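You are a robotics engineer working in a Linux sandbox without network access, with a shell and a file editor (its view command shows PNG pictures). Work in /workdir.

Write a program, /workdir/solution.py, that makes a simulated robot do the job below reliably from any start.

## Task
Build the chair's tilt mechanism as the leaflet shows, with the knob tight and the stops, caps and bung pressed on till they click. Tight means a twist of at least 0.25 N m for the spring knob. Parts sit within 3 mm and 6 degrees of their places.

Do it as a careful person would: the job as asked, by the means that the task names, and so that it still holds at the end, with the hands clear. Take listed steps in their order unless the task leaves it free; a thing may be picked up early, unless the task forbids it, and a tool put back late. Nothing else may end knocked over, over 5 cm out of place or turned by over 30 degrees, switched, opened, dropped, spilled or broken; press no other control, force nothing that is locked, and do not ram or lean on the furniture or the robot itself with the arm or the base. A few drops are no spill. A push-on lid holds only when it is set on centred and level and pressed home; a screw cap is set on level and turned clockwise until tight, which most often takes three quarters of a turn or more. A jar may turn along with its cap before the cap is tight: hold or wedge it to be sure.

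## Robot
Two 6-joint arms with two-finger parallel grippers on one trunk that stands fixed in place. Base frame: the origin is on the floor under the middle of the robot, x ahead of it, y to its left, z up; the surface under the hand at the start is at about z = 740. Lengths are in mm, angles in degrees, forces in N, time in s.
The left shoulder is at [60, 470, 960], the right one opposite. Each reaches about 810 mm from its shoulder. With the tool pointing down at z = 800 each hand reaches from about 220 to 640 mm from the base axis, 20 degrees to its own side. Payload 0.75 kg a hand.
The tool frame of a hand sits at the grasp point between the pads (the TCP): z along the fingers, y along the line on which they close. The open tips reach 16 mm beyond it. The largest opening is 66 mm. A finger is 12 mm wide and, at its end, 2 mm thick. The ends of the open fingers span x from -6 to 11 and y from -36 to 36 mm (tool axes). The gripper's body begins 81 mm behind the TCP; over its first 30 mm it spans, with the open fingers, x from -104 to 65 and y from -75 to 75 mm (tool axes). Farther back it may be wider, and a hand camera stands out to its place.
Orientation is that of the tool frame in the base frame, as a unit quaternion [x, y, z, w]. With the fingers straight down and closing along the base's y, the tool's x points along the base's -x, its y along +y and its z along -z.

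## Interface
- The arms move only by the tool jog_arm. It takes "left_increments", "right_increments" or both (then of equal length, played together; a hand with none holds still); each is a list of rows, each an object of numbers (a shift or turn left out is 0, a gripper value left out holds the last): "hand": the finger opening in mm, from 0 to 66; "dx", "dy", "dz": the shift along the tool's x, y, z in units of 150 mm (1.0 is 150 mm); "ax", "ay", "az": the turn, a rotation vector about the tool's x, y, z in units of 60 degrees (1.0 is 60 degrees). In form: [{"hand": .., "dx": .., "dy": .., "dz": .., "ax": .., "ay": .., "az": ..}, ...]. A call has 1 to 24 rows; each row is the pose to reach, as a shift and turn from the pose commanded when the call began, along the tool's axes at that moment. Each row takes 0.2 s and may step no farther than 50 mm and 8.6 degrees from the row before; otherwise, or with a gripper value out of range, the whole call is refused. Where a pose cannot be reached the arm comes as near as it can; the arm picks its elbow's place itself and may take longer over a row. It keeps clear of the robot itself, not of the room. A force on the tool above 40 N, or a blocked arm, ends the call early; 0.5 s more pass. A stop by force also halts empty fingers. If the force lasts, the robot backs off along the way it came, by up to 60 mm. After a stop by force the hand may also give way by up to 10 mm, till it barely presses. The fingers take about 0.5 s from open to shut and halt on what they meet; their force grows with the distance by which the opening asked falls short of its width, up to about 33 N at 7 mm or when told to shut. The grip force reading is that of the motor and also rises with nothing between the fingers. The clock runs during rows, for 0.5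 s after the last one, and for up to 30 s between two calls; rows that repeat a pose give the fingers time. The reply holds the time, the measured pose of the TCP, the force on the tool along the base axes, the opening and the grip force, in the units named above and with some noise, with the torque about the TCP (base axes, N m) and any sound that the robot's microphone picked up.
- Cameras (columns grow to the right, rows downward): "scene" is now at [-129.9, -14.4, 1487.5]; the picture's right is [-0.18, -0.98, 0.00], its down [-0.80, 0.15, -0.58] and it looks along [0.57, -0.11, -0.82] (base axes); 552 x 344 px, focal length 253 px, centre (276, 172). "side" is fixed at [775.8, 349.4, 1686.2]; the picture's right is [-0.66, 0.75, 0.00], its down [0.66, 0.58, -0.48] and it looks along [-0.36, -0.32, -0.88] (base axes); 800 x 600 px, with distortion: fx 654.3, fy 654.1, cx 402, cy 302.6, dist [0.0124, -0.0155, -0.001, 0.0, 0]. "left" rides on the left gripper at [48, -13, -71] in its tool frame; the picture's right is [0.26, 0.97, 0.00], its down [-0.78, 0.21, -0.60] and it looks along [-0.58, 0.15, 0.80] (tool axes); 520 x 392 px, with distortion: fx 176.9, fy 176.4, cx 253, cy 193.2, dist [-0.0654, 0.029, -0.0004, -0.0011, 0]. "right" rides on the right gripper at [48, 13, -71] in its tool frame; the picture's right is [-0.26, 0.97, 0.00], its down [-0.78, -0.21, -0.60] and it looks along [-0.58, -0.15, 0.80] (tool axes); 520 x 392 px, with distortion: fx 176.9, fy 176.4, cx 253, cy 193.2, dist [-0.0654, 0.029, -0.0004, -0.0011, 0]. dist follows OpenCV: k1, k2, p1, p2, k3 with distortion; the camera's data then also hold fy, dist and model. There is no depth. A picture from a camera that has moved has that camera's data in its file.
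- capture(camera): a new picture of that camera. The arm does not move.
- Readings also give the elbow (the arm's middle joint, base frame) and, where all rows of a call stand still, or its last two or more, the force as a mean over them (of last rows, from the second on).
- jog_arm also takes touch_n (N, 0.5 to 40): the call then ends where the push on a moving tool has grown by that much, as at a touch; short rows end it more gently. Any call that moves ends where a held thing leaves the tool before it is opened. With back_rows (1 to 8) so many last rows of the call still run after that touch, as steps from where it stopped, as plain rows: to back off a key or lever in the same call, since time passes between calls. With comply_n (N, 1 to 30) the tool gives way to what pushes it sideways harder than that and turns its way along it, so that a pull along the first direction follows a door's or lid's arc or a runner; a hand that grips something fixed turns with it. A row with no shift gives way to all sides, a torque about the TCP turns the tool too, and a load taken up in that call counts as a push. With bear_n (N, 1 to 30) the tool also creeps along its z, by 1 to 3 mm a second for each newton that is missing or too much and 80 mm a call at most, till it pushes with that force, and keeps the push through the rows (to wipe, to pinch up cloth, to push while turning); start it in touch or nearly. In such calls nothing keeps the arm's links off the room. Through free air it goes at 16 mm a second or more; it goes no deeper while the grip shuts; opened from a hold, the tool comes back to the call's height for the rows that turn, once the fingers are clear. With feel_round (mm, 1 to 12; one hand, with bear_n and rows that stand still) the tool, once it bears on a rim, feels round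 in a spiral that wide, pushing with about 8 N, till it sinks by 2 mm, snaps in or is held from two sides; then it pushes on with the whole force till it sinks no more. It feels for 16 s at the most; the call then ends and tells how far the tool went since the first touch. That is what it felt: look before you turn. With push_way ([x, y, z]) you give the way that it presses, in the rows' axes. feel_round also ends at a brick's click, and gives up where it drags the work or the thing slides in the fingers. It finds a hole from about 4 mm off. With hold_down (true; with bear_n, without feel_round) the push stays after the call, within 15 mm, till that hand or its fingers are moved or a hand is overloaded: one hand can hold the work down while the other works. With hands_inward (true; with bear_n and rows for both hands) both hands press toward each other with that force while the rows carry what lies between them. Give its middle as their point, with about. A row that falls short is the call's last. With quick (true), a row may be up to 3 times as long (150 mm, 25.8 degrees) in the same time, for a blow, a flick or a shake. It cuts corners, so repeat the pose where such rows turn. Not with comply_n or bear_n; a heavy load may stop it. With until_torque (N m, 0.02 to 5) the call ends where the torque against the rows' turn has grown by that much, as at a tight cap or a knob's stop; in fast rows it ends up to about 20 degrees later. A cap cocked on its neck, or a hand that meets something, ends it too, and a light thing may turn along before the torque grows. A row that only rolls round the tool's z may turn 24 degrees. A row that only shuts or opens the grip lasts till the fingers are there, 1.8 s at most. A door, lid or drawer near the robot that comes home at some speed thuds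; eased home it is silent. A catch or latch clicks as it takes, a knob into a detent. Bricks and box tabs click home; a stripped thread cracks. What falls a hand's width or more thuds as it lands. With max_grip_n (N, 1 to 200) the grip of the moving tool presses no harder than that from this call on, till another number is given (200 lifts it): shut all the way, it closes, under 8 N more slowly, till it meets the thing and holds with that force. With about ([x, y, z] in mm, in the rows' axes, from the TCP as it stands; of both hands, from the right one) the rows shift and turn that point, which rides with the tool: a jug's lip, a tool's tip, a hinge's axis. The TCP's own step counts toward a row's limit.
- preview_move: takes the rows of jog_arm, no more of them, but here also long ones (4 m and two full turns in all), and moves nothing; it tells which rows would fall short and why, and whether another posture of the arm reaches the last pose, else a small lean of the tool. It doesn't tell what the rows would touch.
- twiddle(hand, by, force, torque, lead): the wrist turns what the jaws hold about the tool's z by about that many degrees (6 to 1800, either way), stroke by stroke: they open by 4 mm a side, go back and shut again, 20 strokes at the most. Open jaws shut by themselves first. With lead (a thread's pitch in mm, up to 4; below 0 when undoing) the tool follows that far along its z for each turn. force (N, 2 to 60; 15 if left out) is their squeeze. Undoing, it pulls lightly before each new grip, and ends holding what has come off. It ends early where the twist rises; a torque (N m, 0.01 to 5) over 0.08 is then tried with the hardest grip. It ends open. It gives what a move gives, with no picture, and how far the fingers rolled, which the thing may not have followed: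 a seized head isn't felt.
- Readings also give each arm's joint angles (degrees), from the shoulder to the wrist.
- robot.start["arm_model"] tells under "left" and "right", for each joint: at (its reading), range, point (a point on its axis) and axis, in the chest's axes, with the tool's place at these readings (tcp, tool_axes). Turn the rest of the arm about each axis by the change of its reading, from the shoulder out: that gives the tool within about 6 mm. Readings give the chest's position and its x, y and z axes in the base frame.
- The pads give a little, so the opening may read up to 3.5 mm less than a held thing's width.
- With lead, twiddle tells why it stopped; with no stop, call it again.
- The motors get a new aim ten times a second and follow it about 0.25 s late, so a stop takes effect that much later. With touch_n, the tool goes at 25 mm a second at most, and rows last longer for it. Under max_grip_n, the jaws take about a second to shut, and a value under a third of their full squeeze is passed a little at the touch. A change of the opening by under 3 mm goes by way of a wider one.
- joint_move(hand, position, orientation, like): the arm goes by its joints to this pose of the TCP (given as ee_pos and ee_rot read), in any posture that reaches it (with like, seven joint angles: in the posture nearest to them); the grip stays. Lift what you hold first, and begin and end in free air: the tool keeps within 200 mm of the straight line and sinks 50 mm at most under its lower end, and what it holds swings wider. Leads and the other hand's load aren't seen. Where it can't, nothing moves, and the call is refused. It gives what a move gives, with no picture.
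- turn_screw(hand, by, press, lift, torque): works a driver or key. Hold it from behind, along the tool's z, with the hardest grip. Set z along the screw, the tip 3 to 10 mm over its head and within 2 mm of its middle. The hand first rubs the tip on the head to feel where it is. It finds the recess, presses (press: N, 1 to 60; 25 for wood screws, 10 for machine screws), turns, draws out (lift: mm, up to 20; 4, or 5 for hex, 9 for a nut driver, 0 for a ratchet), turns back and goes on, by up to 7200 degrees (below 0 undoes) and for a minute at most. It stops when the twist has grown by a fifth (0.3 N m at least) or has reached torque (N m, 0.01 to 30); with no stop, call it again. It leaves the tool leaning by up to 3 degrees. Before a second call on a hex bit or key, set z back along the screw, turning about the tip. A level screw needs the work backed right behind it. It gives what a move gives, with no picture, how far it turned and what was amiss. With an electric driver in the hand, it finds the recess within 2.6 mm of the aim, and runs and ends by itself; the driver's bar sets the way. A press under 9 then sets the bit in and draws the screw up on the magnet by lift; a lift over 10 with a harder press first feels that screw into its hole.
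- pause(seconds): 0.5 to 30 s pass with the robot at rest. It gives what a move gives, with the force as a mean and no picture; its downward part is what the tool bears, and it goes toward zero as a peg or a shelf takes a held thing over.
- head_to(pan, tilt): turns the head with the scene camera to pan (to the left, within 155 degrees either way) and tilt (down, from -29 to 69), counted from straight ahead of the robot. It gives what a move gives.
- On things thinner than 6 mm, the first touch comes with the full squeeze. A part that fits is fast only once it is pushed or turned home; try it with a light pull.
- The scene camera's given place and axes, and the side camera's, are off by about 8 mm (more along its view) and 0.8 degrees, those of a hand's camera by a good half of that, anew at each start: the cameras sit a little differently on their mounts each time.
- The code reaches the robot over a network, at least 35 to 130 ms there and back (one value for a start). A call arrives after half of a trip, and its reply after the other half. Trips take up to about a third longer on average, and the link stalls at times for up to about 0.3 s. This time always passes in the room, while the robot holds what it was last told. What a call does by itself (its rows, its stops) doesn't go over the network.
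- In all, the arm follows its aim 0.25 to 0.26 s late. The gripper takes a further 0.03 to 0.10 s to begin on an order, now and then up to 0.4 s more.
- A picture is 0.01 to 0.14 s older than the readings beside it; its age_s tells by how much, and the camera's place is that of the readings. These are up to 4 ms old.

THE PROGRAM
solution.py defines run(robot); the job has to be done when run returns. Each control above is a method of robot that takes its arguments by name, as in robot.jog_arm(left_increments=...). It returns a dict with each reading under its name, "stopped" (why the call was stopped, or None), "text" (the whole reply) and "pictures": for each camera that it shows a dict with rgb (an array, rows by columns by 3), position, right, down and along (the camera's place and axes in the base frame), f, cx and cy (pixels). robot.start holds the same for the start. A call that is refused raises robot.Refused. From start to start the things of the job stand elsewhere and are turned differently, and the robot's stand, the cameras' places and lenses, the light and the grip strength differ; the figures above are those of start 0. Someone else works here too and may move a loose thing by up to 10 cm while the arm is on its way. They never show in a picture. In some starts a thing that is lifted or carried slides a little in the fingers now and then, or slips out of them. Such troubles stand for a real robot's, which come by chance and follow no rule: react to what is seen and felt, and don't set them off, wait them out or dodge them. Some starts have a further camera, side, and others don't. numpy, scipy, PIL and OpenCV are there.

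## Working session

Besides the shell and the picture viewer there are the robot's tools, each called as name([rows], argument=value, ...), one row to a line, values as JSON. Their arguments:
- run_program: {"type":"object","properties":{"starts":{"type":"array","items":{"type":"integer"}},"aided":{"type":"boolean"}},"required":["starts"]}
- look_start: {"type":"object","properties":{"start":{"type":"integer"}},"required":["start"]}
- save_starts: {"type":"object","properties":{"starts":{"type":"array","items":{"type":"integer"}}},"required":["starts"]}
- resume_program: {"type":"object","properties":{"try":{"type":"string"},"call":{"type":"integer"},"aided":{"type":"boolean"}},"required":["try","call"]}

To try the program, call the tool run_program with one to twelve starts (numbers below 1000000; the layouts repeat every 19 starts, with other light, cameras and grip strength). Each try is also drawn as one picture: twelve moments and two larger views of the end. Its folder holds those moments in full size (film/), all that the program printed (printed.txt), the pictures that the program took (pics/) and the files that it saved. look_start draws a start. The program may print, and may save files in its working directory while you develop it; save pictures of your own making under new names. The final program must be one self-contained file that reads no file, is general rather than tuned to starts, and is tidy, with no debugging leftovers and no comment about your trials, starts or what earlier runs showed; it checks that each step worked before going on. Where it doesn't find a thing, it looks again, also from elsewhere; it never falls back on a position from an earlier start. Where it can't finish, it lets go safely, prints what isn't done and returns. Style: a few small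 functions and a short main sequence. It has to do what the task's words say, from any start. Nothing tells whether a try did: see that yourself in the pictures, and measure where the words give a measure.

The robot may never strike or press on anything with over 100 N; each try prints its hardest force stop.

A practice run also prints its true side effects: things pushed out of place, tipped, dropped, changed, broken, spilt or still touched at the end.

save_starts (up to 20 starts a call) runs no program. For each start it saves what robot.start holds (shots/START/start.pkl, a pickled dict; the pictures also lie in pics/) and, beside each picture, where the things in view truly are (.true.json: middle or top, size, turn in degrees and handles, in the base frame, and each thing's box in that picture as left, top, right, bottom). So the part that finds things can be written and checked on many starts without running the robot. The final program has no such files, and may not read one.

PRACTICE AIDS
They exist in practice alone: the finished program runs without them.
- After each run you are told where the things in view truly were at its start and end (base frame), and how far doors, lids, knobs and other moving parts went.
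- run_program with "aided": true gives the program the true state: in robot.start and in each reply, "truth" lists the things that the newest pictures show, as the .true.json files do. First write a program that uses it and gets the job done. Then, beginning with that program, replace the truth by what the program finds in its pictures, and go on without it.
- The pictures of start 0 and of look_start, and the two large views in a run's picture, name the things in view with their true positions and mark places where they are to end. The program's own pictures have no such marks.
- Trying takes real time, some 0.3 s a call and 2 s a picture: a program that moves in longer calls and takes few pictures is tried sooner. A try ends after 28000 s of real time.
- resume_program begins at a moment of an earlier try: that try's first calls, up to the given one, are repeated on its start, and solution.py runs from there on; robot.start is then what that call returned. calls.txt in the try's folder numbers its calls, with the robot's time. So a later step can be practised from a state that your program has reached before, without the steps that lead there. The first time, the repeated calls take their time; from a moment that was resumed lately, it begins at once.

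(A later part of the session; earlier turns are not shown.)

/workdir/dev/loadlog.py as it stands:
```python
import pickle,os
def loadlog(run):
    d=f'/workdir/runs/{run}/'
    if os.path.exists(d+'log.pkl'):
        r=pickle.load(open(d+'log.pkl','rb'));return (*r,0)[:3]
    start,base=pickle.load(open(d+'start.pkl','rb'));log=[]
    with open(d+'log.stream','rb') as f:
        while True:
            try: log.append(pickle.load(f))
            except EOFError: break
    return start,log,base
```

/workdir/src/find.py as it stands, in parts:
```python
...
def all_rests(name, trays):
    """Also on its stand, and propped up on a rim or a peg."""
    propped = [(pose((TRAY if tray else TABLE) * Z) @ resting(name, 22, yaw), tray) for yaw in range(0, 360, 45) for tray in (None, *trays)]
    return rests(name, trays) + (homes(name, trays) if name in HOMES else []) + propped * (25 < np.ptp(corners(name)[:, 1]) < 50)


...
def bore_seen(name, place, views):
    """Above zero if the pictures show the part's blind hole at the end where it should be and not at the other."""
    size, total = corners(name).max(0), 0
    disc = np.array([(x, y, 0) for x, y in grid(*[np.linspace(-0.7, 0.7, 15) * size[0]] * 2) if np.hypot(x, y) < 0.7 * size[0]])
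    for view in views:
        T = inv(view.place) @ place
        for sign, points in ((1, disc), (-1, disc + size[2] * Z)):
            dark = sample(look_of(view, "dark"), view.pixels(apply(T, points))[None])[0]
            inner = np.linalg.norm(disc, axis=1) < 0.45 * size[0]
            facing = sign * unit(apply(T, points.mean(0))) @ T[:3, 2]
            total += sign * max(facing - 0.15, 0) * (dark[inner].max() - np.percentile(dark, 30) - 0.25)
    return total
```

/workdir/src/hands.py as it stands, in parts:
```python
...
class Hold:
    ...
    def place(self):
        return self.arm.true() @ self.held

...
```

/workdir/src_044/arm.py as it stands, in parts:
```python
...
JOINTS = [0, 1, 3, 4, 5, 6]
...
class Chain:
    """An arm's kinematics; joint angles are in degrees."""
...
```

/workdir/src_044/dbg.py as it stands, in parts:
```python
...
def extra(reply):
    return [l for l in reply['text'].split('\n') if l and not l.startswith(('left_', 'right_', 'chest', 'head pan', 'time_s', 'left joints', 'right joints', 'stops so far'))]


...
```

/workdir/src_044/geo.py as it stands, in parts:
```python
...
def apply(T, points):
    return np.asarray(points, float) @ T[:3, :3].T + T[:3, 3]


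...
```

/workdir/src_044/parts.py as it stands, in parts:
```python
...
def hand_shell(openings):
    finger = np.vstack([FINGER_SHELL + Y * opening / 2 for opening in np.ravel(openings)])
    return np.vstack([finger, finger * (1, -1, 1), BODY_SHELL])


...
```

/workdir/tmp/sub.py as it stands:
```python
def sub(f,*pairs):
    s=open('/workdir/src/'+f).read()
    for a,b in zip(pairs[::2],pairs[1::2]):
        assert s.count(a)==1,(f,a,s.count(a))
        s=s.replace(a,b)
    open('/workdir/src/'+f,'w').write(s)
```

View /workdir/tmp/a.png

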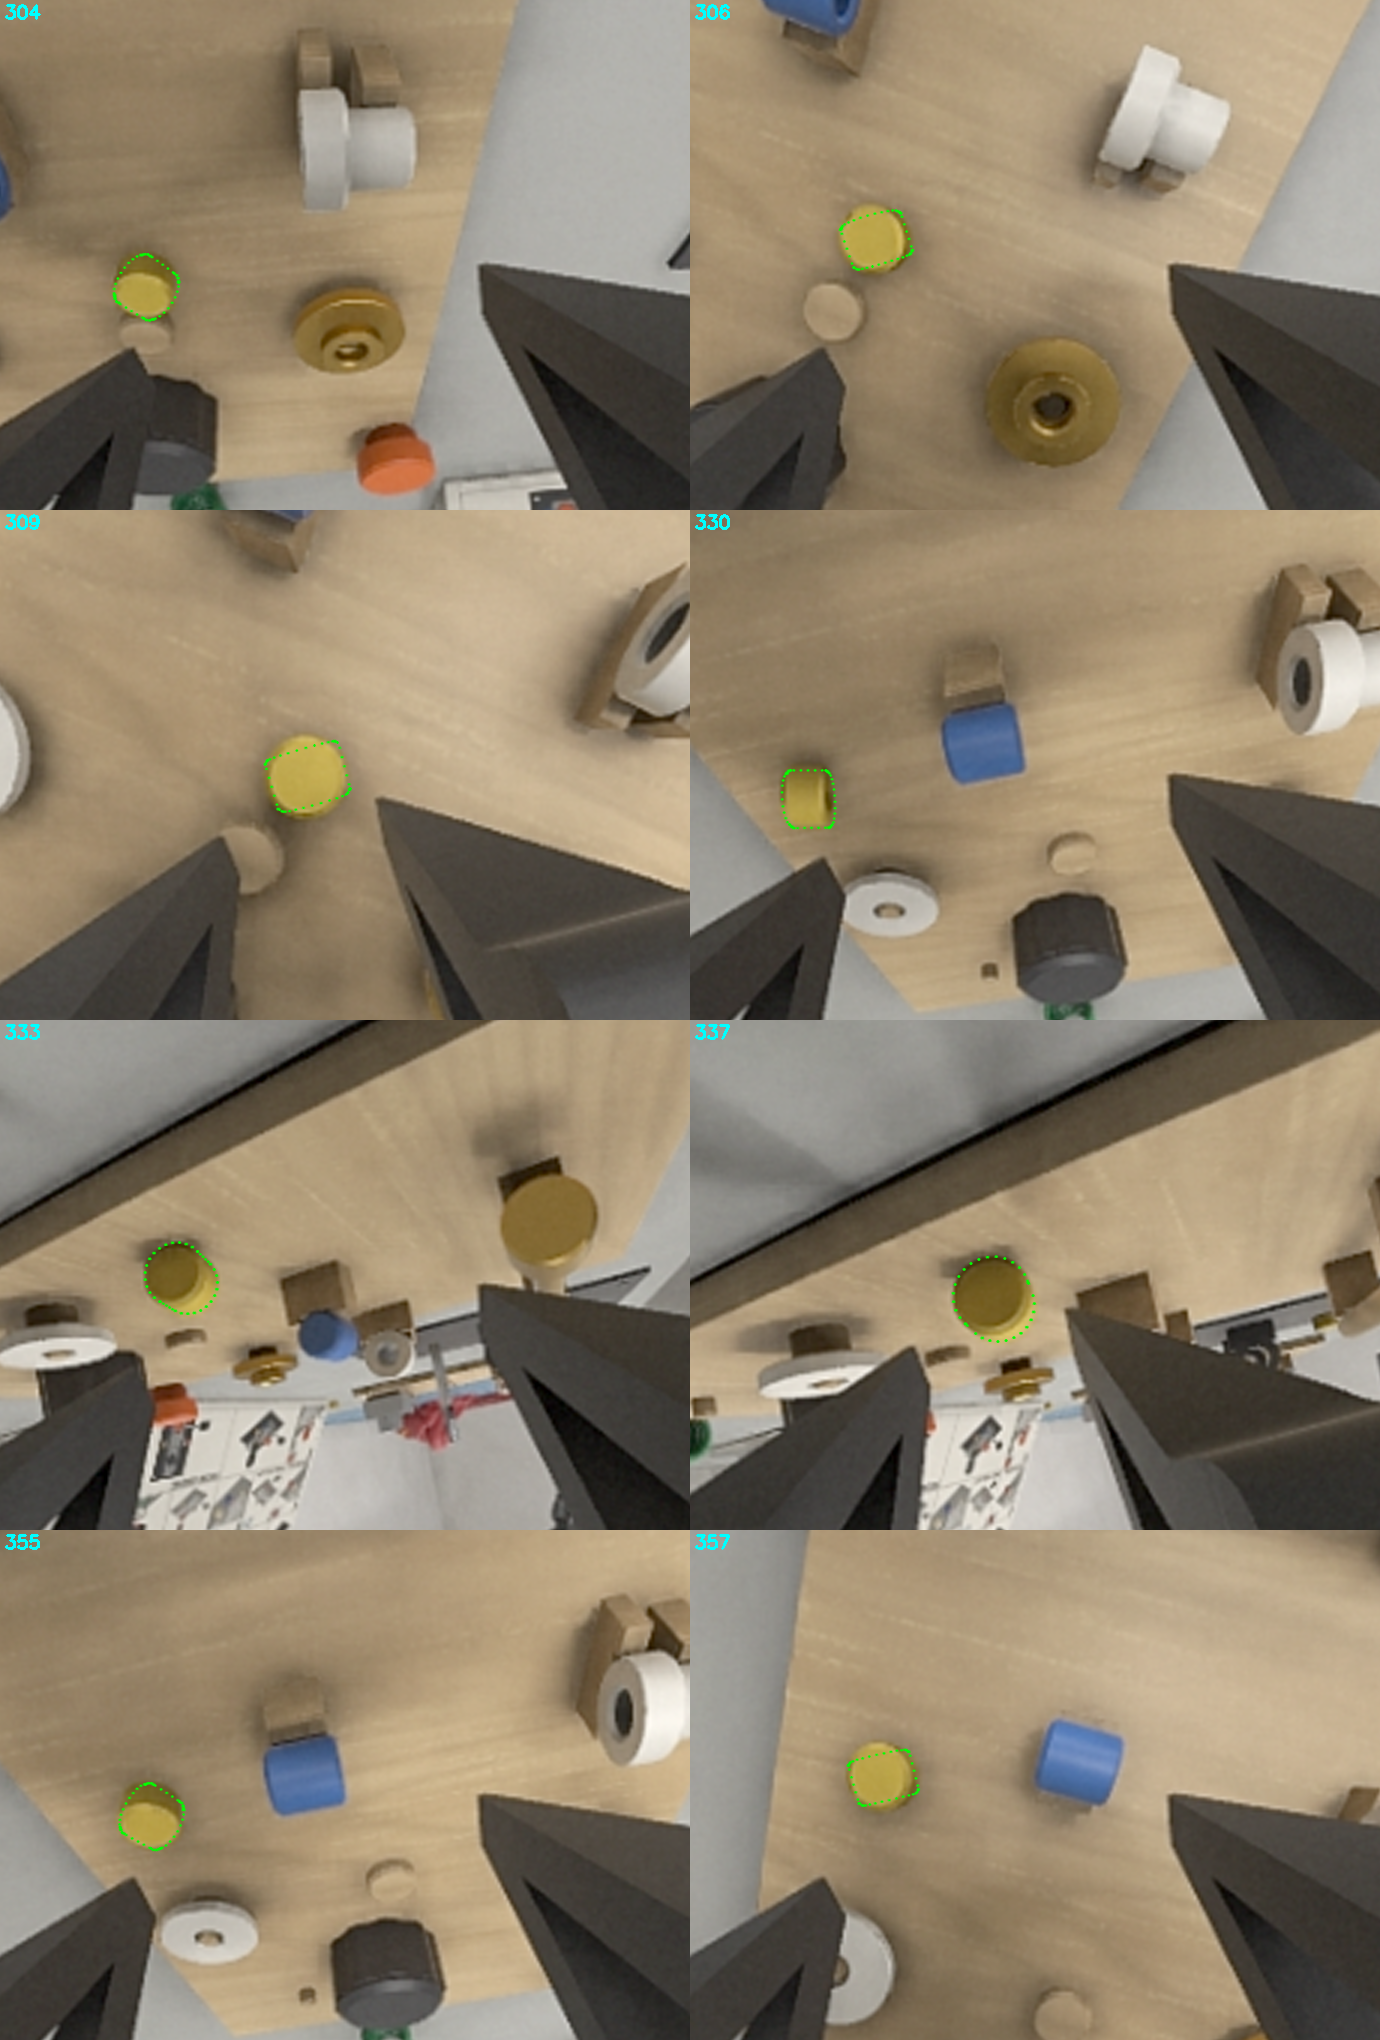

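```bash
cd /workdir/tmp; sed -i 's/propped \* (25 < np.ptp(corners(name)\[:, 1\]) < 50)/propped * (KINDS[name].width > 25 and not KINDS[name].spins)/' ../src/find.py; python cls3.py
```

```text
3 stop  | -1 f0.60 c0.13 | -1 f0.05 c0.13 | -1 f0.90 c0.13
29 stop  | -1 f0.50 c0.10 | -1 f0.16 c0.06 | -1 f0.02 c0.05
49 knob  | -1 f0.38 c0.11 | +1 f0.12 c0.43
50 knob  | -1 f0.31 c0.25 | +1 f0.17 c0.40 | +1 f0.83 c1.32
51 knob  | -1 f0.37 c0.11 | +1 f0.12 c0.36 | +1 f0.83 c1.32
54 knob  | -1 f0.47 c1.65 | +1 f0.05 c0.19 | -1 f0.83 c1.42
56 knob  | -1 f0.44 c1.56 | +1 f0.06 c0.15 | -1 f0.82 c1.25
63 stop  | -1 f0.54 c0.09 | -1 f0.91 c0.12
66 stop  | -1 f0.43 c0.14 | +1 f0.11 c0.28 | -1 f0.91 c0.18
68 stop  | -1 f0.37 c0.11 | +1 f0.19 c0.28 | -1 f0.89 c0.13
70 stop  | -1 f0.36 c0.08 | +1 f0.21 c0.21 | -1 f0.93 c0.15
72 stop  | -1 f0.33 c0.13 | +1 f0.23 c0.16 | -1 f0.88 c0.14
74 stop  | -1 f0.37 c0.10 | +1 f0.18 c0.26 | -1 f0.88 c0.12
76 stop  | -1 f0.38 c0.15 | +1 f0.17 c0.17 | -1 f0.88 c0.10
78 stop  | -1 f0.36 c0.11 | +1 f0.18 c0.19 | -1 f0.88 c0.13
80 stop  | -1 f0.35 c0.10 | +1 f0.19 c0.15 | -1 f0.89 c0.10
84 stop  | -1 f0.05 c0.16 | +1 f0.41 c0.91 | -1 f0.18 c0.18
105 stop  | -1 f0.03 c0.14 | +1 f0.48 c0.18 | -1 f0.28 c0.09
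106 stop  | -1 f0.01 c0.16 | +1 f0.48 c0.13 | +1 f0.35 c0.08
```

View /workdir/tmp/a.png

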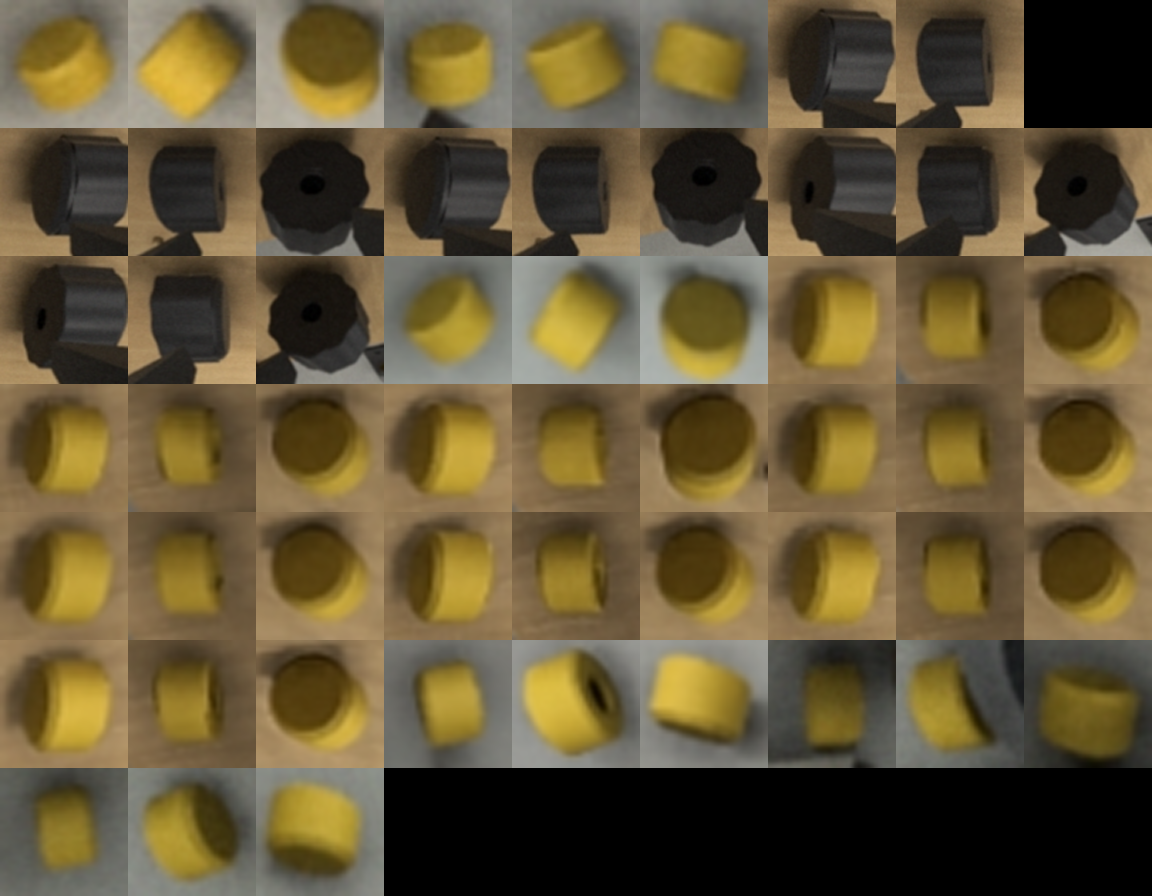

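```bash
cd /workdir/tmp; python - <<'E'
from sub import sub
sub('find.py','''max(facing - 0.15, 0) * (dark[inner].max() - np.percentile(dark, 30) - 0.25)''','''max(facing - 0.22, 0) * (dark[inner].max() - np.percentile(dark, 30) - 0.45)''')
E
cat traymap.py; cat wall.py; python traymap.py 2>&1 | tail -5
```

```text
import sys;sys.path.insert(0,'/workdir/tmp')
from rp import *
from sheet import sheet
R=Run('044_start62',713);V=R.views(790,867);b=R.b
ims=[]
for tray in b.table.trays:
    S=0.5
    xs,ys=np.arange(180,-180,-S),np.arange(130,-130,-S)
    G=np.stack(np.meshgrid(xs,ys,indexing='ij'),-1)
    tot=0;W=1e-9
    for v in V:
        P=apply(tray.place,np.dstack([G,np.full(G.shape[:2],12.)]))
        uv,w=how_well_seen(v,P);w=w**2
        tot=tot+sample(v.rgb,uv)*w[...,None];W=W+w
    im=(tot/W[...,None]).astype(np.uint8).copy()
    for x in range(-150,151,50):
        cv2.line(im,(0,int((180-x)/S)),(12,int((180-x)/S)),(255,0,0));cv2.putText(im,str(x),(14,int((180-x)/S)+4),0,.4,(255,0,0))
        for y in range(-100,101,50): cv2.circle(im,(int((130-y)/S),int((180-x)/S)),1,(0,0,255),-1)
    for y in range(-100,101,50): cv2.putText(im,str(y),(int((130-y)/S)-10,12),0,.4,(255,0,0))
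    ims.append(im);print(tray.place[:2,3],heading_of(tray.place[:,0]))
sheet(ims,2)
import sys;sys.path.insert(0,'src');sys.path.append('dev')
from loadlog import loadlog
from dbg import *
def wrist(ch,q):
    T,J=ch.place(q); hand=np.linalg.norm(ch.tool[:3,3]-ch.points[4]); return T[:3,3]-hand*T[:3,2],T
for run,ns in (('044_start57',(759,760,762,765,768,774,779,780)),('044_start74',(1231,1232,1239,1246))):
    st,log,b=loadlog(run);ch=Chain(st,'right')
    for n in ns:
        o=log[n-1][2];q=np.array(o['right_joint angles'])[JOINTS];w,T=wrist(ch,q)
        print(n,w,apply(T,hand_shell(66))[:,1].min().round())
import glob
for r in sorted(glob.glob('runs/044*')):
    st,log,b=loadlog(r[5:]);out=[]
    for h in('right','left'):
        ch=Chain(st,h);Q=[np.array(l[2][h+'_joint angles'])[JOINTS] for l in log if h+'_increments' in l[1]][::2]
        W=np.array([wrist(ch,q)[0] for q in Q]);H=np.array([np.abs(apply(wrist(ch,q)[1],BODY_SHELL)[:,1]).max() for q in Q])
        out+=[np.abs(W[:,1]).max().round(),H.max().round()]
    print(r,out,sum('leant' in l[2]['text'] for l in log))
[422.5 310. ] 3.0000000000000004
[ 440.  -332.5] -1.0
```

View /workdir/tmp/a.png

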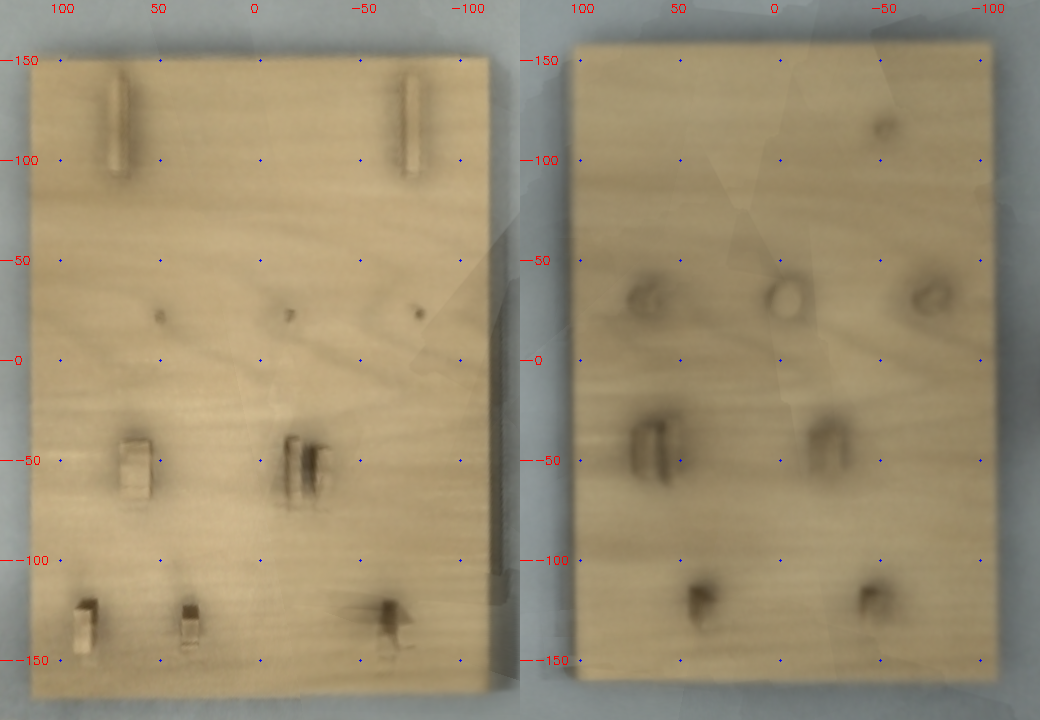

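```bash
cd /workdir; python tmp/wall.py; grep -h "^edge" runs/044*/out.txt
```

```text
759 [ 381.5 -685.4  985.4] -734.0
760 [ 379.8 -685.   955. ] -734.0
762 [ 334.8 -681.1  933.8] -732.0
765 [ 331.8 -682.5  931.2] -732.0
768 [ 329.2 -688.2  920. ] -733.0
774 [ 388.6 -686.  1051.6] -731.0
779 [ 383.3 -686.6 1009.8] -734.0
780 [ 384.2 -686.4 1027.2] -734.0
1231 [ 378.3 -575.1 1070. ] -614.0
1232 [ 360.3 -648.9 1042.6] -638.0
1239 [ 356.3 -648.6 1051.7] -649.0
1246 [ 359.3 -648.3 1050.7] -648.0
runs/044_start57 [688.0, 734.0, 502.0, 554.0] 4
runs/044_start58 [479.0, 557.0, 589.0, 641.0] 0
runs/044_start60 [480.0, 562.0, 584.0, 642.0] 0
runs/044_start61 [571.0, 621.0, 487.0, 563.0] 0
runs/044_start62 [550.0, 625.0, 559.0, 635.0] 0
runs/044_start65 [521.0, 554.0, 567.0, 622.0] 0
runs/044_start66 [641.0, 641.0, 442.0, 509.0] 0
runs/044_start71 [614.0, 673.0, 440.0, 506.0] 0
runs/044_start72 [519.0, 580.0, 544.0, 594.0] 0
runs/044_start73 [595.0, 663.0, 470.0, 527.0] 0
runs/044_start74 [649.0, 648.0, 523.0, 599.0] 4
runs/044_start75 [642.0, 732.0, 440.0, 510.0] 0
edge 272.5 site [372.5 -80. ] trays [array([492.5, 270. ]), array([ 460. , -372.5])]
edge 277.5 site [407.5 -50. ] trays [array([492.5, 350. ]), array([ 472.5, -260. ])]
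edge 222.5 site [372.5 -70. ] trays [array([425., 380.]), array([ 440. , -277.5])]
edge 150.0 site [290. -60.] trays [array([395., 275.]), array([ 387.5, -382.5])]
edge 225.0 site [355. -60.] trays [array([422.5, 310. ]), array([ 440. , -332.5])]
edge 272.5 site [ 412.5 -110. ] trays [array([467.5, 340. ]), array([ 482.5, -322.5])]
edge 277.5 site [ 407.5 -100. ] trays [array([482.5, 275. ]), array([ 497.5, -375. ])]
edge 217.5 site [ 357.5 -120. ] trays [array([435., 220.]), array([ 430., -430.])]
edge 185.0 site [325. -30.] trays [array([427.5, 330. ]), array([ 392.5, -327.5])]
edge 235.0 site [365. -60.] trays [array([447.5, 265. ]), array([ 437.5, -367.5])]
edge 225.0 site [355. -60.] trays [array([445., 315.]), array([ 437.5, -335. ])]
edge 220.0 site [ 360. -120.] trays [array([442.5, 215. ]), array([ 422.5, -410. ])]
```

```bash
cd /workdir; cat > tmp/q.py <<'E'
import sys,glob;sys.path.insert(0,'src');sys.path.append('dev')
from loadlog import loadlog
from dbg import *
for r in sorted(glob.glob('runs/04[34]*')):
    try: st,log,b=loadlog(r[5:])
    except Exception as e: continue
    ch={h:Chain(st,h) for h in('left','right')};best=[]
    for n,(name,k,o) in enumerate(log):
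        if name!='jog_arm': continue
        h='left' if 'left_increments' in k else 'right'
        q=np.array(o[h+'_joint angles'])[JOINTS];T=ch[h].place(q)[0]
        P=apply(T,hand_shell(o[h+'_finger_gap']))
        ex=[l for l in extra(o) if 'body' in l or 'reach' in l]
        if ex and (n%4==0): print(r[5:],n+1+b,h,T[:3,3],T[:3,2].round(2),'minx',P[P[:,0].argmin()],ex[0][:130])
        best.append((T[0,3],n+1+b,h,T[:3,3],P[P[:,0].argmin()],bool(ex)))
    ok=[x for x in best if not x[-1] and x[3][2]<830]
    print(r[5:],'ok min tcp',min(ok,key=lambda x:x[0])[1:5],'min shell',min(ok,key=lambda x:x[4][0])[1:5])
E
python tmp/q.py | cut -c1-260
```

```text
043_start41 ok min tcp (150, 'left', array([278.6, -38.7, 802.1]), array([163.3,  -5. , 941.8])) min shell (150, 'left', array([278.6, -38.7, 802.1]), array([163.3,  -5. , 941.8]))
043_start56 ok min tcp (599, 'right', array([ 283.3, -188.6,  827. ]), array([ 205.3, -263.6,  959.8])) min shell (1050, 'right', array([ 300.1, -128.3,  822.9]), array([ 166.2, -171.8,  941.7]))
044_start57 ok min tcp (607, 'right', array([ 287.7, -153.5,  766.2]), array([ 215.1, -176.8,  853.4])) min shell (607, 'right', array([ 287.7, -153.5,  766.2]), array([ 215.1, -176.8,  853.4]))
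044_start58 ok min tcp (598, 'right', array([ 306.9, -112.2,  827.2]), array([229.6, -76.3, 975.9])) min shell (244, 'right', array([352.2, 111.8, 794.7]), array([212.9,   8.7, 857.3]))
044_start60 ok min tcp (539, 'right', array([ 293.6, -137.6,  825.8]), array([ 212.9, -146.6,  976.6])) min shell (158, 'left', array([301.6, -46.1, 808.7]), array([187.6, -10. , 948.9]))
044_start61 129 left [223.2 -40.4 801.7] [ 0.2 -0.1 -1. ] minx [102.9  27.  923.9] left hand out of reach, approached as far as the arm can: row 3 (row 3: the arm would meet the robot's body; short by 19.0 mm and 
044_start61 133 left [228.1 -40.2 791.7] [ 0.2 -0.1 -1. ] minx [107.6  26.7 914. ] left hand out of reach, approached as far as the arm can: row 3 (row 3: the arm would meet the robot's body; short by 6.0 mm and 1
044_start61 137 left [229.8 -39.3 782.2] [ 0.2 -0.1 -1. ] minx [108.7  27.3 904. ] left hand out of reach, approached as far as the arm can: row 1 (row 1: the arm would meet the robot's body; short by 4.0 mm and 0
044_start61 145 left [229.8 -44.8 789.4] [ 0.2 -0.2 -1. ] minx [107.6  24.7 908.4] left hand out of reach, approached as far as the arm can: row 4 (row 4: the arm would meet the robot's body; short by 11.0 mm and 
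044_start61 157 left [221.3 -47.5 802.8] [ 0.2 -0.1 -1. ] minx [101.5  20.  925.4] left hand out of reach, approached as far as the arm can: row 1 (row 1: the arm would meet the robot's body; short by 19.0 mm and 
044_start61 165 left [217.8 -50.6 806.1] [ 0.2 -0.1 -1. ] minx [ 98.8  15.3 930.3] left hand out of reach, approached as far as the arm can: row 1 (row 1: the arm would meet the robot's body; short by 21.0 mm and 
044_start61 177 left [216.4 -46.2 807.8] [ 0.2 -0.1 -1. ] minx [ 97.1  17.  933.2] left hand out of reach, approached as far as the arm can: row 1 (row 1: the arm would meet the robot's body; short by 23.0 mm and 
044_start61 185 left [215.4 -45.4 809.6] [ 0.2 -0.1 -1. ] minx [ 96.   18.5 934.6] left hand out of reach, approached as far as the arm can: row 1 (row 1: the arm would meet the robot's body; short by 26.0 mm and 
044_start61 197 left [207.5 -47.8 818.5] [ 0.2 -0.1 -1. ] minx [ 88.5  16.3 943.7] left hand out of reach, approached as far as the arm can: row 1 (row 1: the arm would meet the robot's body; short by 33.0 mm and 
044_start61 205 left [193.5 -49.1 835.5] [ 0.2 -0.1 -1. ] minx [ 74.6  15.8 960.4] left hand out of reach, approached as far as the arm can: row 1 (row 1: the arm would meet the robot's body; short by 25.0 mm and 
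044_start61 217 left [183.4 -53.2 847.3] [ 0.2 -0.1 -1. ] minx [ 62.9  12.  970.5] left hand out of reach, approached as far as the arm can: row 1 (row 1: the arm would meet the robot's body; short by 29.0 mm and 
044_start61 225 left [140.6 -58.3 852.8] [ 0.2 -0.1 -1. ] minx [ 21.4   9.4 975.9] left hand out of reach, approached as far as the arm can: row 1 (row 1: the arm would meet the robot's body; short by 10.0 mm and 
044_start61 237 left [ 62.1 -53.1 852.7] [ 0.2 -0.1 -1. ] minx [-59.4  10.5 975.7] left hand out of reach, approached as far as the arm can: row 1 (row 1: the arm would meet the robot's body; short by 44.0 mm and 
044_start61 245 left [ 45.4 -39.2 851.9] [ 0.2 -0.2 -1. ] minx [-69.9  35.6 974.5] left hand out of reach, approached as far as the arm can: row 5 (row 5: the arm would meet the robot's body; short by 37.0 mm and 
044_start61 261 left [-81.7  18.  852.4] [ 0.2 -0.1 -1. ] minx [-204.    84.2  973.3] left hand out of reach, approached as far as the arm can: row 1 (row 1: the arm would meet the robot's body; short by 38.0 mm and 
044_start61 269 left [-90.9  25.8 852.2] [ 0.2 -0.1 -1. ] minx [-217.5   87.3  971.1] left hand out of reach, approached as far as the arm can: row 1 (row 1: the arm would meet the robot's body; short by 34.0 mm and 
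044_start61 277 left [-91.2  25.9 852.7] [ 0.2 -0.1 -1. ] minx [-218.    87.7  971.2] left hand out of reach, approached as far as the arm can: row 1 (row 1: the arm would meet the robot's body; short by 3.0 mm and 0
044_start61 281 left [-91.2  25.9 852.7] [ 0.2 -0.1 -1. ] minx [-218.    87.7  971.2] left hand out of reach, approached as far as the arm can: row 1 (row 1: the arm would meet the robot's body; short by 41.0 mm and 
044_start61 289 left [-91.2  25.9 852.7] [ 0.2 -0.1 -1. ] minx [-218.    87.7  971.2] left hand out of reach, approached as far as the arm can: row 1 (row 1: the arm would meet the robot's body; short by 39.0 mm and 
044_start61 297 left [-90.5  26.  852.6] [ 0.2 -0.1 -1. ] minx [-217.3   87.5  971.3] left hand out of reach, approached as far as the arm can: row 2 (row 2: the arm would meet the robot's body; short by 5.0 mm and 0
044_start61 393 left [230.  -79.  762.9] [-0.1 -0.1 -1. ] minx [154.  -87.3 849.9] left hand out of reach, approached as far as the arm can: row 2 (row 2: the arm would meet the robot's body; short by 4.0 mm and 0
044_start61 ok min tcp (202, 'left', array([202.3, -48.6, 826.2]), array([ 83.4,  15.9, 951.2])) min shell (202, 'left', array([202.3, -48.6, 826.2]), array([ 83.4,  15.9, 951.2]))
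044_start62 ok min tcp (450, 'right', array([ 273.9, -140.2,  826.5]), array([ 197.7, -147.9,  979.7])) min shell (896, 'right', array([289.3, -73.3, 826.6]), array([ 160.8, -128. ,  946.7]))
044_start65 ok min tcp (612, 'left', array([304.4, 349.1, 826.7]), array([222.4, 417.4, 960.7])) min shell (612, 'left', array([304.4, 349.1, 826.7]), array([222.4, 417.4, 960.7]))
044_start66 ok min tcp (108, 'right', array([268.8, -27.6, 808.2]), array([160.5, -52.3, 938.7])) min shell (108, 'right', array([268.8, -27.6, 808.2]), array([160.5, -52.3, 938.7]))
044_start71 ok min tcp (72, 'left', array([278.7,  70.4, 762.1]), array([202.8,  39.6, 844. ])) min shell (162, 'left', array([282.8, -93.9, 817.8]), array([157.2,  -7.8, 921.5]))
044_start72 ok min tcp (564, 'right', array([225.4, -92.4, 825.4]), array([ 143.2, -100.7,  975.5])) min shell (564, 'right', array([225.4, -92.4, 825.4]), array([ 143.2, -100.7,  975.5]))
044_start73 ok min tcp (62, 'left', array([240.5,  52.7, 812.9]), array([134.5,  80.8, 944.6])) min shell (62, 'left', array([240.5,  52.7, 812.9]), array([134.5,  80.8, 944.6]))
044_start74 ok min tcp (843, 'right', array([ 276.4, -140. ,  769.4]), array([ 198.6, -210.4,  904.9])) min shell (183, 'left', array([310.7, 104.7, 788.3]), array([155.3, 142.3, 849.8]))
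044_start75 ok min tcp (710, 'right', array([ 273.6, -185.6,  813.2]), array([ 195.5, -264.8,  943.4])) min shell (1017, 'right', array([ 290.7, -120. ,  828.3]), array([ 152.5, -124.3,  950. ]))
```

```bash
cd /workdir; cat > tmp/q.py <<'E'
import sys,glob,collections;sys.path.insert(0,'src');sys.path.append('dev')
from loadlog import loadlog
from dbg import *
C=collections.Counter();W={}
for r in sorted(glob.glob('runs/04[234]*')):
    try: st,log,b=loadlog(r[5:])
    except Exception as e: continue
    for n,(name,k,o) in enumerate(log):
        for l in extra(o)+['STOP '+str(o['stopped'])]:
            key=re.sub(r'[-\d.]+','#',l).replace('left','H').replace('right','H')[:170];C[key]+=1;W.setdefault(key,set()).add(r[-2:])
for k,v in C.most_common(): print(v,k,sorted(W[k])[:6])
E
python tmp/q.py | cut -c1-260
```

```text
16045 STOP None ['15', '19', '41', '56', '57', '58']
2960 taken ['15', '19', '41', '56', '57', '58']
99 H hand out of reach, approached as far as the arm can: row # (row #: the arm would meet the robot's body; short by # mm and # degrees) ['61', '71', '72']
84 heard: snap ['15', '19', '41', '56', '57', '58']
12 stopped in row # (H hand): the torque grew by the amount asked; the commanded pose is now the measured one ['56', '58', '62', '72', '74', '75']
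12 STOP stopped in row # (H hand): the torque grew by the amount asked; the commanded pose is now the measured one ['56', '58', '62', '72', '74', '75']
8 the H forearm leant on something, up to # N ['57', '74']
7 heard: pop ['15', '41', '60', '65', '71']
5 stopped in row # (H hand): the held thing H the tool; the commanded pose is now the measured one ['15', '56', '61', '71']
5 STOP stopped in row # (H hand): the held thing H the tool; the commanded pose is now the measured one ['15', '56', '61', '71']
4 stopped in row # (H hand): the arm was blocked; the commanded pose is now the measured one ['57', '74']
4 STOP stopped in row # (H hand): the arm was blocked; the commanded pose is now the measured one ['57', '74']
3 stopped in row # (H hand): the force on the tool passed its limit at # N (the readings are from after the stop); the commanded pose is now the measured one ['57', '74']
3 STOP stopped in row # (H hand): the force on the tool passed its limit at # N (the readings are from after the stop); the commanded pose is now the measured one ['57', '74']
2 stopped in row # (H hand): the arm was blocked (forearm on something outside); the commanded pose is now the measured one ['74']
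2 STOP stopped in row # (H hand): the arm was blocked (forearm on something outside); the commanded pose is now the measured one ['74']
```

```bash
cd /workdir; for s in 58 61 62 71 72 75; do echo == $s; grep -h -A1 "^stroke\|rolled\|pulled" runs/044_start$s/out.txt | grep -v "^--" | cut -c1-110 | tail -22; done
```

```text
== 58
     rolled [-0.5  0.6  6.5] [] #867
     pulled [-0.3  1.1  6.7] [] #868
CHECKPOINT 869  cpu 58 mb 228 06:36
stroke 300 True 46.8 84.1 0.14
   plate [ 0.3 -0.1  0.3 -0.1 -0.6 -0.2] 226 228
stroke 300 True 47.0 83.0 0.14
   plate [ 1.3 -0.1  0.  -0.1 -0.5 -0.8] 220 225
stroke 299 True 46.8 82.0 0.13
   plate [ 0.1 -0.1  0.2 -0.1 -0.7 -0.2] 226 229
stroke 300 True 46.8 81.0 0.12
   plate [-0.1  0.3  0.2 -0.1 -0.4  0.1] 218 221
stroke 300 True 46.6 79.9 0.14
   plate [ 0.4 -0.3  0.2 -0.2 -0.6  0. ] 224 229
stroke 300 True 46.6 78.9 0.12
   plate [-0.3  0.7  0.2  0.  -0.6  0.2] 225 228
stroke 178 False 45.6 78.5 -0.88
   plate [ 2.6 -3.1 -0.3 -0.1  0.1 -0.8] 104 228
stroke 23 False 37.0 78.5 -0.22
   plate [ 3.2 -5.4 -0.  -0.3 -0.3 -1.7] 227 242
== 61
     rolled [-1.   1.1  7. ] [] #1032
     pulled [-1.   1.3  7.2] [] #1033
CHECKPOINT 1034  cpu 63 mb 318 06:40
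stroke 299 True 47.0 84.4 0.15
   plate [-0.2 -0.4 -0.  -0.4 -0.3 -0. ] 213 226
stroke 299 True 46.6 83.4 0.11
   plate [-0.3  0.3 -0.1 -0.4 -0.3  0.1] 222 224
stroke 299 True 46.6 82.4 0.11
   plate [-0.1  0.1 -0.2 -0.4 -0.3  0. ] 221 224
stroke 299 True 46.6 81.3 0.1
   plate [ 0.2 -0.  -0.  -0.4 -0.2  0. ] 215 223
stroke 299 True 46.6 80.3 0.12
   plate [ 0.5 -0.2  0.  -0.4 -0.2  0.1] 214 223
stroke 299 True 46.6 79.2 0.13
   plate [-0.7  0.1  0.  -0.4 -0.3 -0. ] 214 222
== 62
     rolled [-0.6 -0.1  7.6] [] #711
     pulled [-0.4  0.4  7.8] [] #712
CHECKPOINT 713  cpu 50 mb 222 06:30
stroke 299 True 46.8 85.2 0.1
   plate [-0.2  0.5  0.2 -0.5 -0.4 -0. ] 213 227
stroke 299 True 46.8 84.1 0.08
   plate [-0.2  0.2 -0.1 -0.4 -0.4 -0.2] 217 226
stroke 299 True 46.8 83.1 0.15
   plate [-0.3 -0.1  0.3 -0.4 -0.4 -0. ] 222 228
stroke 299 True 46.8 82.1 0.12
   plate [ 0.1 -0.2  0.2 -0.5 -0.4  0. ] 221 232
stroke 299 True 47.0 81.0 0.16
   plate [-0.2 -0.1  0.3 -0.5 -0.4 -0. ] 221 230
stroke 299 True 46.8 80.0 0.14
   plate [ 0.7  0.3  0.2 -0.4 -0.3 -0. ] 214 225
stroke 146 False 47.0 79.5 -0.42
   plate [ 0.2 -0.1  0.1 -0.4 -0.3  0.1] 218 233
stroke 3 False 48.5 79.5 -0.59
   plate [ 0.5 -0.6 -0.1 -0.4 -0.3  0.2] 235 257
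== 71
     rolled [-0.6  1.4  7. ] [] #914
     pulled [-0.5  1.8  7.3] [] #915
CHECKPOINT 916  cpu 56 mb 220 06:38
stroke 299 True 47.2 84.6 0.14
   plate [ 0.6 -0.3  0.4 -0.6 -0.3 -0.1] 224 229
stroke 299 True 46.8 83.5 0.1
   plate [-0.  -0.2  0.3 -0.6 -0.3 -0.1] 217 227
stroke 299 True 47.2 82.5 0.17
   plate [-0.3  0.4  0.4 -0.5 -0.2 -0.1] 224 228
stroke 299 True 47.2 81.5 0.16
   plate [-0.2 -0.2  0.4 -0.6 -0.3  0.2] 223 227
stroke 299 True 47.2 80.4 0.17
   plate [ 1.2 -0.6  0.5 -0.7 -0.3 -0.4] 218 226
stroke 299 True 47.2 79.4 0.17
   plate [ 0.4 -0.3  0.5 -0.7 -0.3 -0.4] 215 223
stroke 299 True 0.0 78.5 0.1
TROUBLE the knob has come off #1000
== 72
     rolled [-0.5  1.5  8.3] [] #832
     pulled [-0.7  1.3  8.6] [] #833
CHECKPOINT 834  cpu 60 mb 282 06:36
stroke 300 True 46.6 86.0 0.15
   plate [ 0.1  0.3  0.1 -0.4 -0.7 -0.1] 203 209
stroke 300 True 46.6 84.9 0.13
   plate [-0.1 -0.4  0.1 -0.4 -0.7 -0. ] 204 206
stroke 299 True 46.6 83.9 0.13
   plate [ 0.1  0.  -0.1 -0.4 -0.8 -0.2] 207 210
stroke 300 True 46.6 82.8 0.11
   plate [ 0.7 -0.3  0.1 -0.5 -0.9  0.3] 201 205
stroke 299 True 46.6 81.8 0.12
   plate [-0.5  0.3  0.1 -0.4 -0.6 -0.2] 202 208
stroke 299 True 46.6 80.8 0.11
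   plate [-0.6 -0.1 -0.1 -0.5 -0.7 -0.1] 214 217
stroke 180 False 45.5 80.1 -1.04
   plate [-0.4 -1.6  0.  -0.4 -0.7 -0.9] 197 202
stroke 4 False 46.6 80.1 -0.44
   plate [ 0.8 -1.  -0.3 -0.4 -0.8 -0.1] 248 256
== 75
     rolled [-0.  -0.4  6.9] [] #911
     pulled [ 0.2 -0.3  7.3] [] #912
CHECKPOINT 913  cpu 68 mb 226 06:38
stroke 299 True 47.9 84.5 0.13
   plate [-0.9  0.5  0.5 -0.8 -0.3 -0.1] 223 231
stroke 299 True 47.9 83.5 0.14
   plate [ 0.8 -0.1  1.  -0.8 -0.4  0.1] 225 232
stroke 300 True 47.9 82.4 0.17
   plate [-0.   0.1  0.8 -0.8 -0.4 -0.2] 224 232
stroke 299 True 47.9 81.4 0.14
   plate [ 0.5  0.2  0.7 -0.8 -0.4 -0.1] 225 230
stroke 299 True 47.9 80.4 0.15
   plate [-0.3 -0.1  0.7 -0.8 -0.4  0. ] 225 234
stroke 299 True 47.9 79.3 0.15
   plate [-0.1 -0.5  0.9 -0.8 -0.4  0.1] 227 234
stroke 161 False 46.9 78.8 -0.46
   plate [ 0.5  0.3  0.7 -0.8 -0.4 -0.5] 224 231
stroke 10 False 46.9 78.7 -0.84
   plate [ 0.6 -0.9  0.7 -0.8 -0.3  0.4] 266 281
```

```bash
cd /workdir; python tmp/stats.py 044 | cut -c1-220; grep -l "rocker does not" runs/044*/out.txt
```

```text
0 inhand mean [-0.2  0.2  0.5] sd [0.5 0.5 1. ] tries 1l 1l 1l 16l 1l 1l 1l 2l 1l 1l 1l 1l 1l | u 5 5 4 99 3 4 5 12 4 4 5 4 5 | seen [0.2 0.  0.5]
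1 inhand mean [-0.2 -0.  -0.1] sd [1.  0.3 1. ] tries 1l 1l 1l 1l 1l 1r 1l 1l 1r 1l 1l | u 5 4 4 8 4 5 8 4 7 4 5 | seen [0.2 0.3 0.3]
2 inhand mean [ 0.2 -0.1 -0.2] sd [0.6 0.2 1.2] tries 1r 1r 1r 1r 1l 1r 1r 1l 1r 1r 1r | u 6 5 5 6 4 5 6 7 9 8 4 | seen [-0.1  0.3  0.1]
3 inhand mean [ 0.5 -1.4  1.5] sd [0.8 0.8 0.5] tries 1l 2l 1l 1l 1l 1l 2l 5l 1l 16l 1l 1l | u 19 28 18 19 16 21 49 53 17 121 18 14 | seen [ 0.6 -0.8  1. ]
4 inhand mean [-0.2  0.3  0.7] sd [0.7 0.5 0.8] tries 2r 2r 1r 2r 1r 1r 3r 2r 1r 1r 2r | u 17 17 13 18 14 13 28 15 16 13 17 | seen [-0.   0.1  0.5]
5 inhand mean [-0.  -0.1  0.8] sd [0.5 0.8 1. ] tries 1l 5l 1l 1l 1l 1l 3l 2l 1l 1l 2l | u 11 36 10 13 12 13 21 17 14 11 20 | seen [-0.1 -0.1  0.7]
6 inhand mean [-0.3 -0.   0.5] sd [0.6 0.7 0.5] tries 1r 1r 1r 1r 1r 1r 1r 1r 1r 1r 1r | u 39 30 35 31 27 30 32 25 27 27 32 | seen [ 1.1 -0.4  0.5]
7 inhand mean [ 0.4 -0.1  0.6] sd [0.3 0.6 1.1] tries 1c 1c 1c 2c 1c 1c 1c 1c 1c 3c 1c | u 10 12 9 15 8 7 7 7 8 21 8 | seen [1.  0.5 0.9]
8 inhand mean [ 0.4  0.3 -0.6] sd [0.8 0.8 0.7] tries 1l 2l 1l 1l 1l 3l 1l 1l 1l 1l 1l | u 18 27 21 18 20 31 25 17 20 22 19 | seen [ 1.5  0.1 -0.7]
9 inhand mean [-0.5 -0.3 -0.9] sd [0.5 0.5 1.1] tries 1c 1c 1c 1c 1c 1c 1c 1c 1c 1c 1c | u 9 8 10 10 8 8 10 8 9 8 10 | seen [-0.4 -0.5  1.6]
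10 inhand mean [-0.3 -0.1  1.5] sd [0.8 0.8 0.4] tries 1r 1r 1r 1r 1r 1r 1r 1r 1r 1r 1r | u 15 14 15 16 13 14 19 16 15 16 15 | seen [-0.1  0.1  1.5]
11 inhand mean [ 0.2 -0.1  0.4] sd [0.5 0.4 0.7] tries 1r 1r 1r 1r 1r 1r 1r 1r 1r 1r | u 10 7 8 7 7 6 7 8 6 7 | seen [-0.   0.3  0.8]
12 inhand mean [ 0.2 -0.1  1. ] sd [0.6 0.5 0.5] tries 1r 1r 1r 1r 1r 1r 1r 1r 1r 1r | u 9 9 10 10 8 9 9 9 9 9 | seen [ 0.3 -0.1  2.2]
13 inhand mean [-0.1  0.9  1.2] sd [0.5 0.9 2.5] tries 1r 4r 4r 4r 4r 1r 1r 1r 1r 1r 1r | u 5 12 16 12 16 5 7 5 9 6 7 | seen 0.0
14 inhand mean [-0.   0.2 -1. ] sd [0.8 0.3 0.5] tries 1r 1r 1r 1r | u 7 5 9 6 | seen [ 0.6 -0.   0.2]
runs/044_start74/out.txt
```

```bash
cd /workdir; awk '/===== 3 fit_part/{c++} c==1' runs/044_start74/out.txt | awk '/inhand/{print} /  L /{if(l)print "   end",l; print; n=0} / u[0-9]/{l=$0} /TROUBLE/{print; exit}' | cut -c1-90; echo; awk '/===== 3 fit_part/{c++} c==1' runs/044_start71/out.txt | awk '/inhand/{print} /  L /{if(l)print "   end",l; print; n=0} / u[0-9]/{l=$0} /seen/{print; exit}' | cut -c1-90;  awk '/===== 3 fit_part/{c++} c==2' runs/044_start74/out.txt | grep -v land | head -40 | cut -c1-120
```

```text
   inhand [ 0.9 -1.8  1.5] 2 2
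     L [-0.4  0.3 82.3] [] #387
   inhand [ 1.8 -2.8  2. ] 1 1
     L [ 0.1 -0.5 78.1] [] #391
   end      u6 [ 2.4 -0.5 76.4] [] #397
     L [-1.1 -1.7 76.8] [] #401
   end      u5 [ 2.7 -0.4 74.5] [] #408
     L [-1.9  0.8 78.2] [] #411
   end      u5 [ 2.1  0.5 74.5] [] #418
     L [-3.   0.9 78.2] [] #419
   end      u6 [ 0.4 -0.1 73.3] [] #427
     L [-2.1  0.8 77.5] [] #428
   end      u5 [ 1.9 -0.2 74.8] [] #436
     L [-1.6  0.3 78.5] [] #438
   end      u6 [ 1.1  0.9 76. ] [] #447
     L [-2.2  0.2 77.7] [] #449
   end      u6 [-1.3  0.5 75.5] [] #453
     L [-2.1 -0.1 80. ] [] #454
   end      u5 [-1.   1.2 75.6] [] #463
     L [-2.3 -0.9 77.7] [] #467
   end      u5 [ 6.1  0.2 71. ] [] #476
     L [-2.9  1.1 78.3] [] #480
   end      u6 [-0.8  1.5 75.6] [] #488
     L [-1.3 -0.7 77.6] [] #492
   end      u5 [ 4.5  2.6 74.7] [] #499
     L [-3.7 -0.8 77.8] [] #503
   end      u6 [ 0.7  0.  72.1] [] #512
     L [-3.5  0.2 77.8] [] #516
   end      u6 [-3.4 -0.1 73.9] [] #523
     L [-2.   0.2 78.5] [] #527
   end      u6 [ 1.8  2.3 73.4] [] #536
     L [-2.5  1.8 79.2] [] #540
   end      u4 [ 0.7  2.3 72.8] [] #549
     L [-3.9 -0.7 77.6] [] #550
TROUBLE the rocker does not go in #555

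   inhand [ 0.4 -1.7  1.4] 2 2
     L [-0.4 -0.3 82. ] [] #329
   inhand [ 0.  -2.2  1.6] 1 0
     L [ 0.2  0.4 77.2] [] #332
   end      u4 [ 3.3 -1.5 68.7] [] #338
     L [-1.5 -0.5 75.4] [] #342
   inhand [-0.7 -0.5  1. ] 1 1
     seen [ 0.2 -1.7  4.7] [] #387
===== 3 fit_part #555
recover rocker 35.9 [403.6 -52.4 829.3]
plate at [357.8 -59.3] -6
inspect rocker left (0, -20, 125) [495.1 138.2 766.3] 0.51 (array([534.9, 142.1, 742.9,   0.2,  -0.8, -84.9]), 0)
   true [ 2.8 -7.2  2.5] tilt 0 1
plans rocker [None, ('left', 1.2)]
take rocker left 1.2 [495.8 138.8 767.5] [  -5.9 -107.    45.9  175.7    0.    39. ]
   first [ 0.6  1.8 -1. ] [ 0.6  0.3 -1.   0.1 -0.7  0.5] [372 591] [0.5]
   second [ 0.1 -0.2 -0.3  0.   0.2  0.1] [ 758 1167] [0.6]
   true [ 3.5 -5.7  1.2] tilt 0 1
   grasp [ 0.6 -1.3  0.5  0.1  0.1 -0.2] 35.5
   plate [-0.  -0.2 -0.8 -0.1  0.2 -0.1] 136 138
   held [-1.9  0.   2.9  0.2  0.4 -0.1] [357 432] [0.7]
   inhand [ 1.2 -2.1  2.1] 1 1
     L [-0.3  0.6 80.7] [] #586
   plate [ 0.4 -0.2 -0.8 -0.2  0.3  0.1] 137 141
   held [-1.9 -0.   2.6  0.   0.1 -0. ] [361 430] [0.7]
   inhand [ 1.3 -2.4  2. ] 1 1
     L [-1.  -0.2 77.8] [] #591
     u0 [-0.7 -0.8 77.7] [] #592
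     u2 [-0.2 -1.  77.4] [] #593
     u4 [-0.3 -2.9 71. ] [] #594
     u2 [-0.5 -2.7 66.6] [] #595
     u2 [-0.8 -2.8 63.1] [] #596
     u2 [-0.7 -2.6 58.5] [] #597
     u2 [-0.5 -2.8 50.6] [] #598
     u2 [-0.6 -2.9 42.8] [] #599
     u2 [-0.3 -2.5 33.5] [] #600
     u2 [-0.4 -2.6 24.8] [] #601
     u2 [-0.4 -2.6 15.5] [] #602
     u2 [-0.3 -2.4  6.4] [] #603
     u2 [ 0.1 -1.9  2. ] [] #604
     u2 [ 0.1 -1.9  1.9] [] #605
     u4 [ 0.4 -2.   1.7] [] #606
     u6 [ 0.5 -1.9  1.7] [] #607
     u6 [ 0.5 -2.   1.7] [] #608
     u7 [ 0.4 -1.9  1.7] [] #609
   plate [ 0.2  0.1 -0.6  0.1  0.3  0.1] 159 170
   held [-2.2  0.1  3.2  1.1  0.5 -0. ] [334 395] [0.8]
   inhand [ 0.5 -1.1  2. ] 0 1
```

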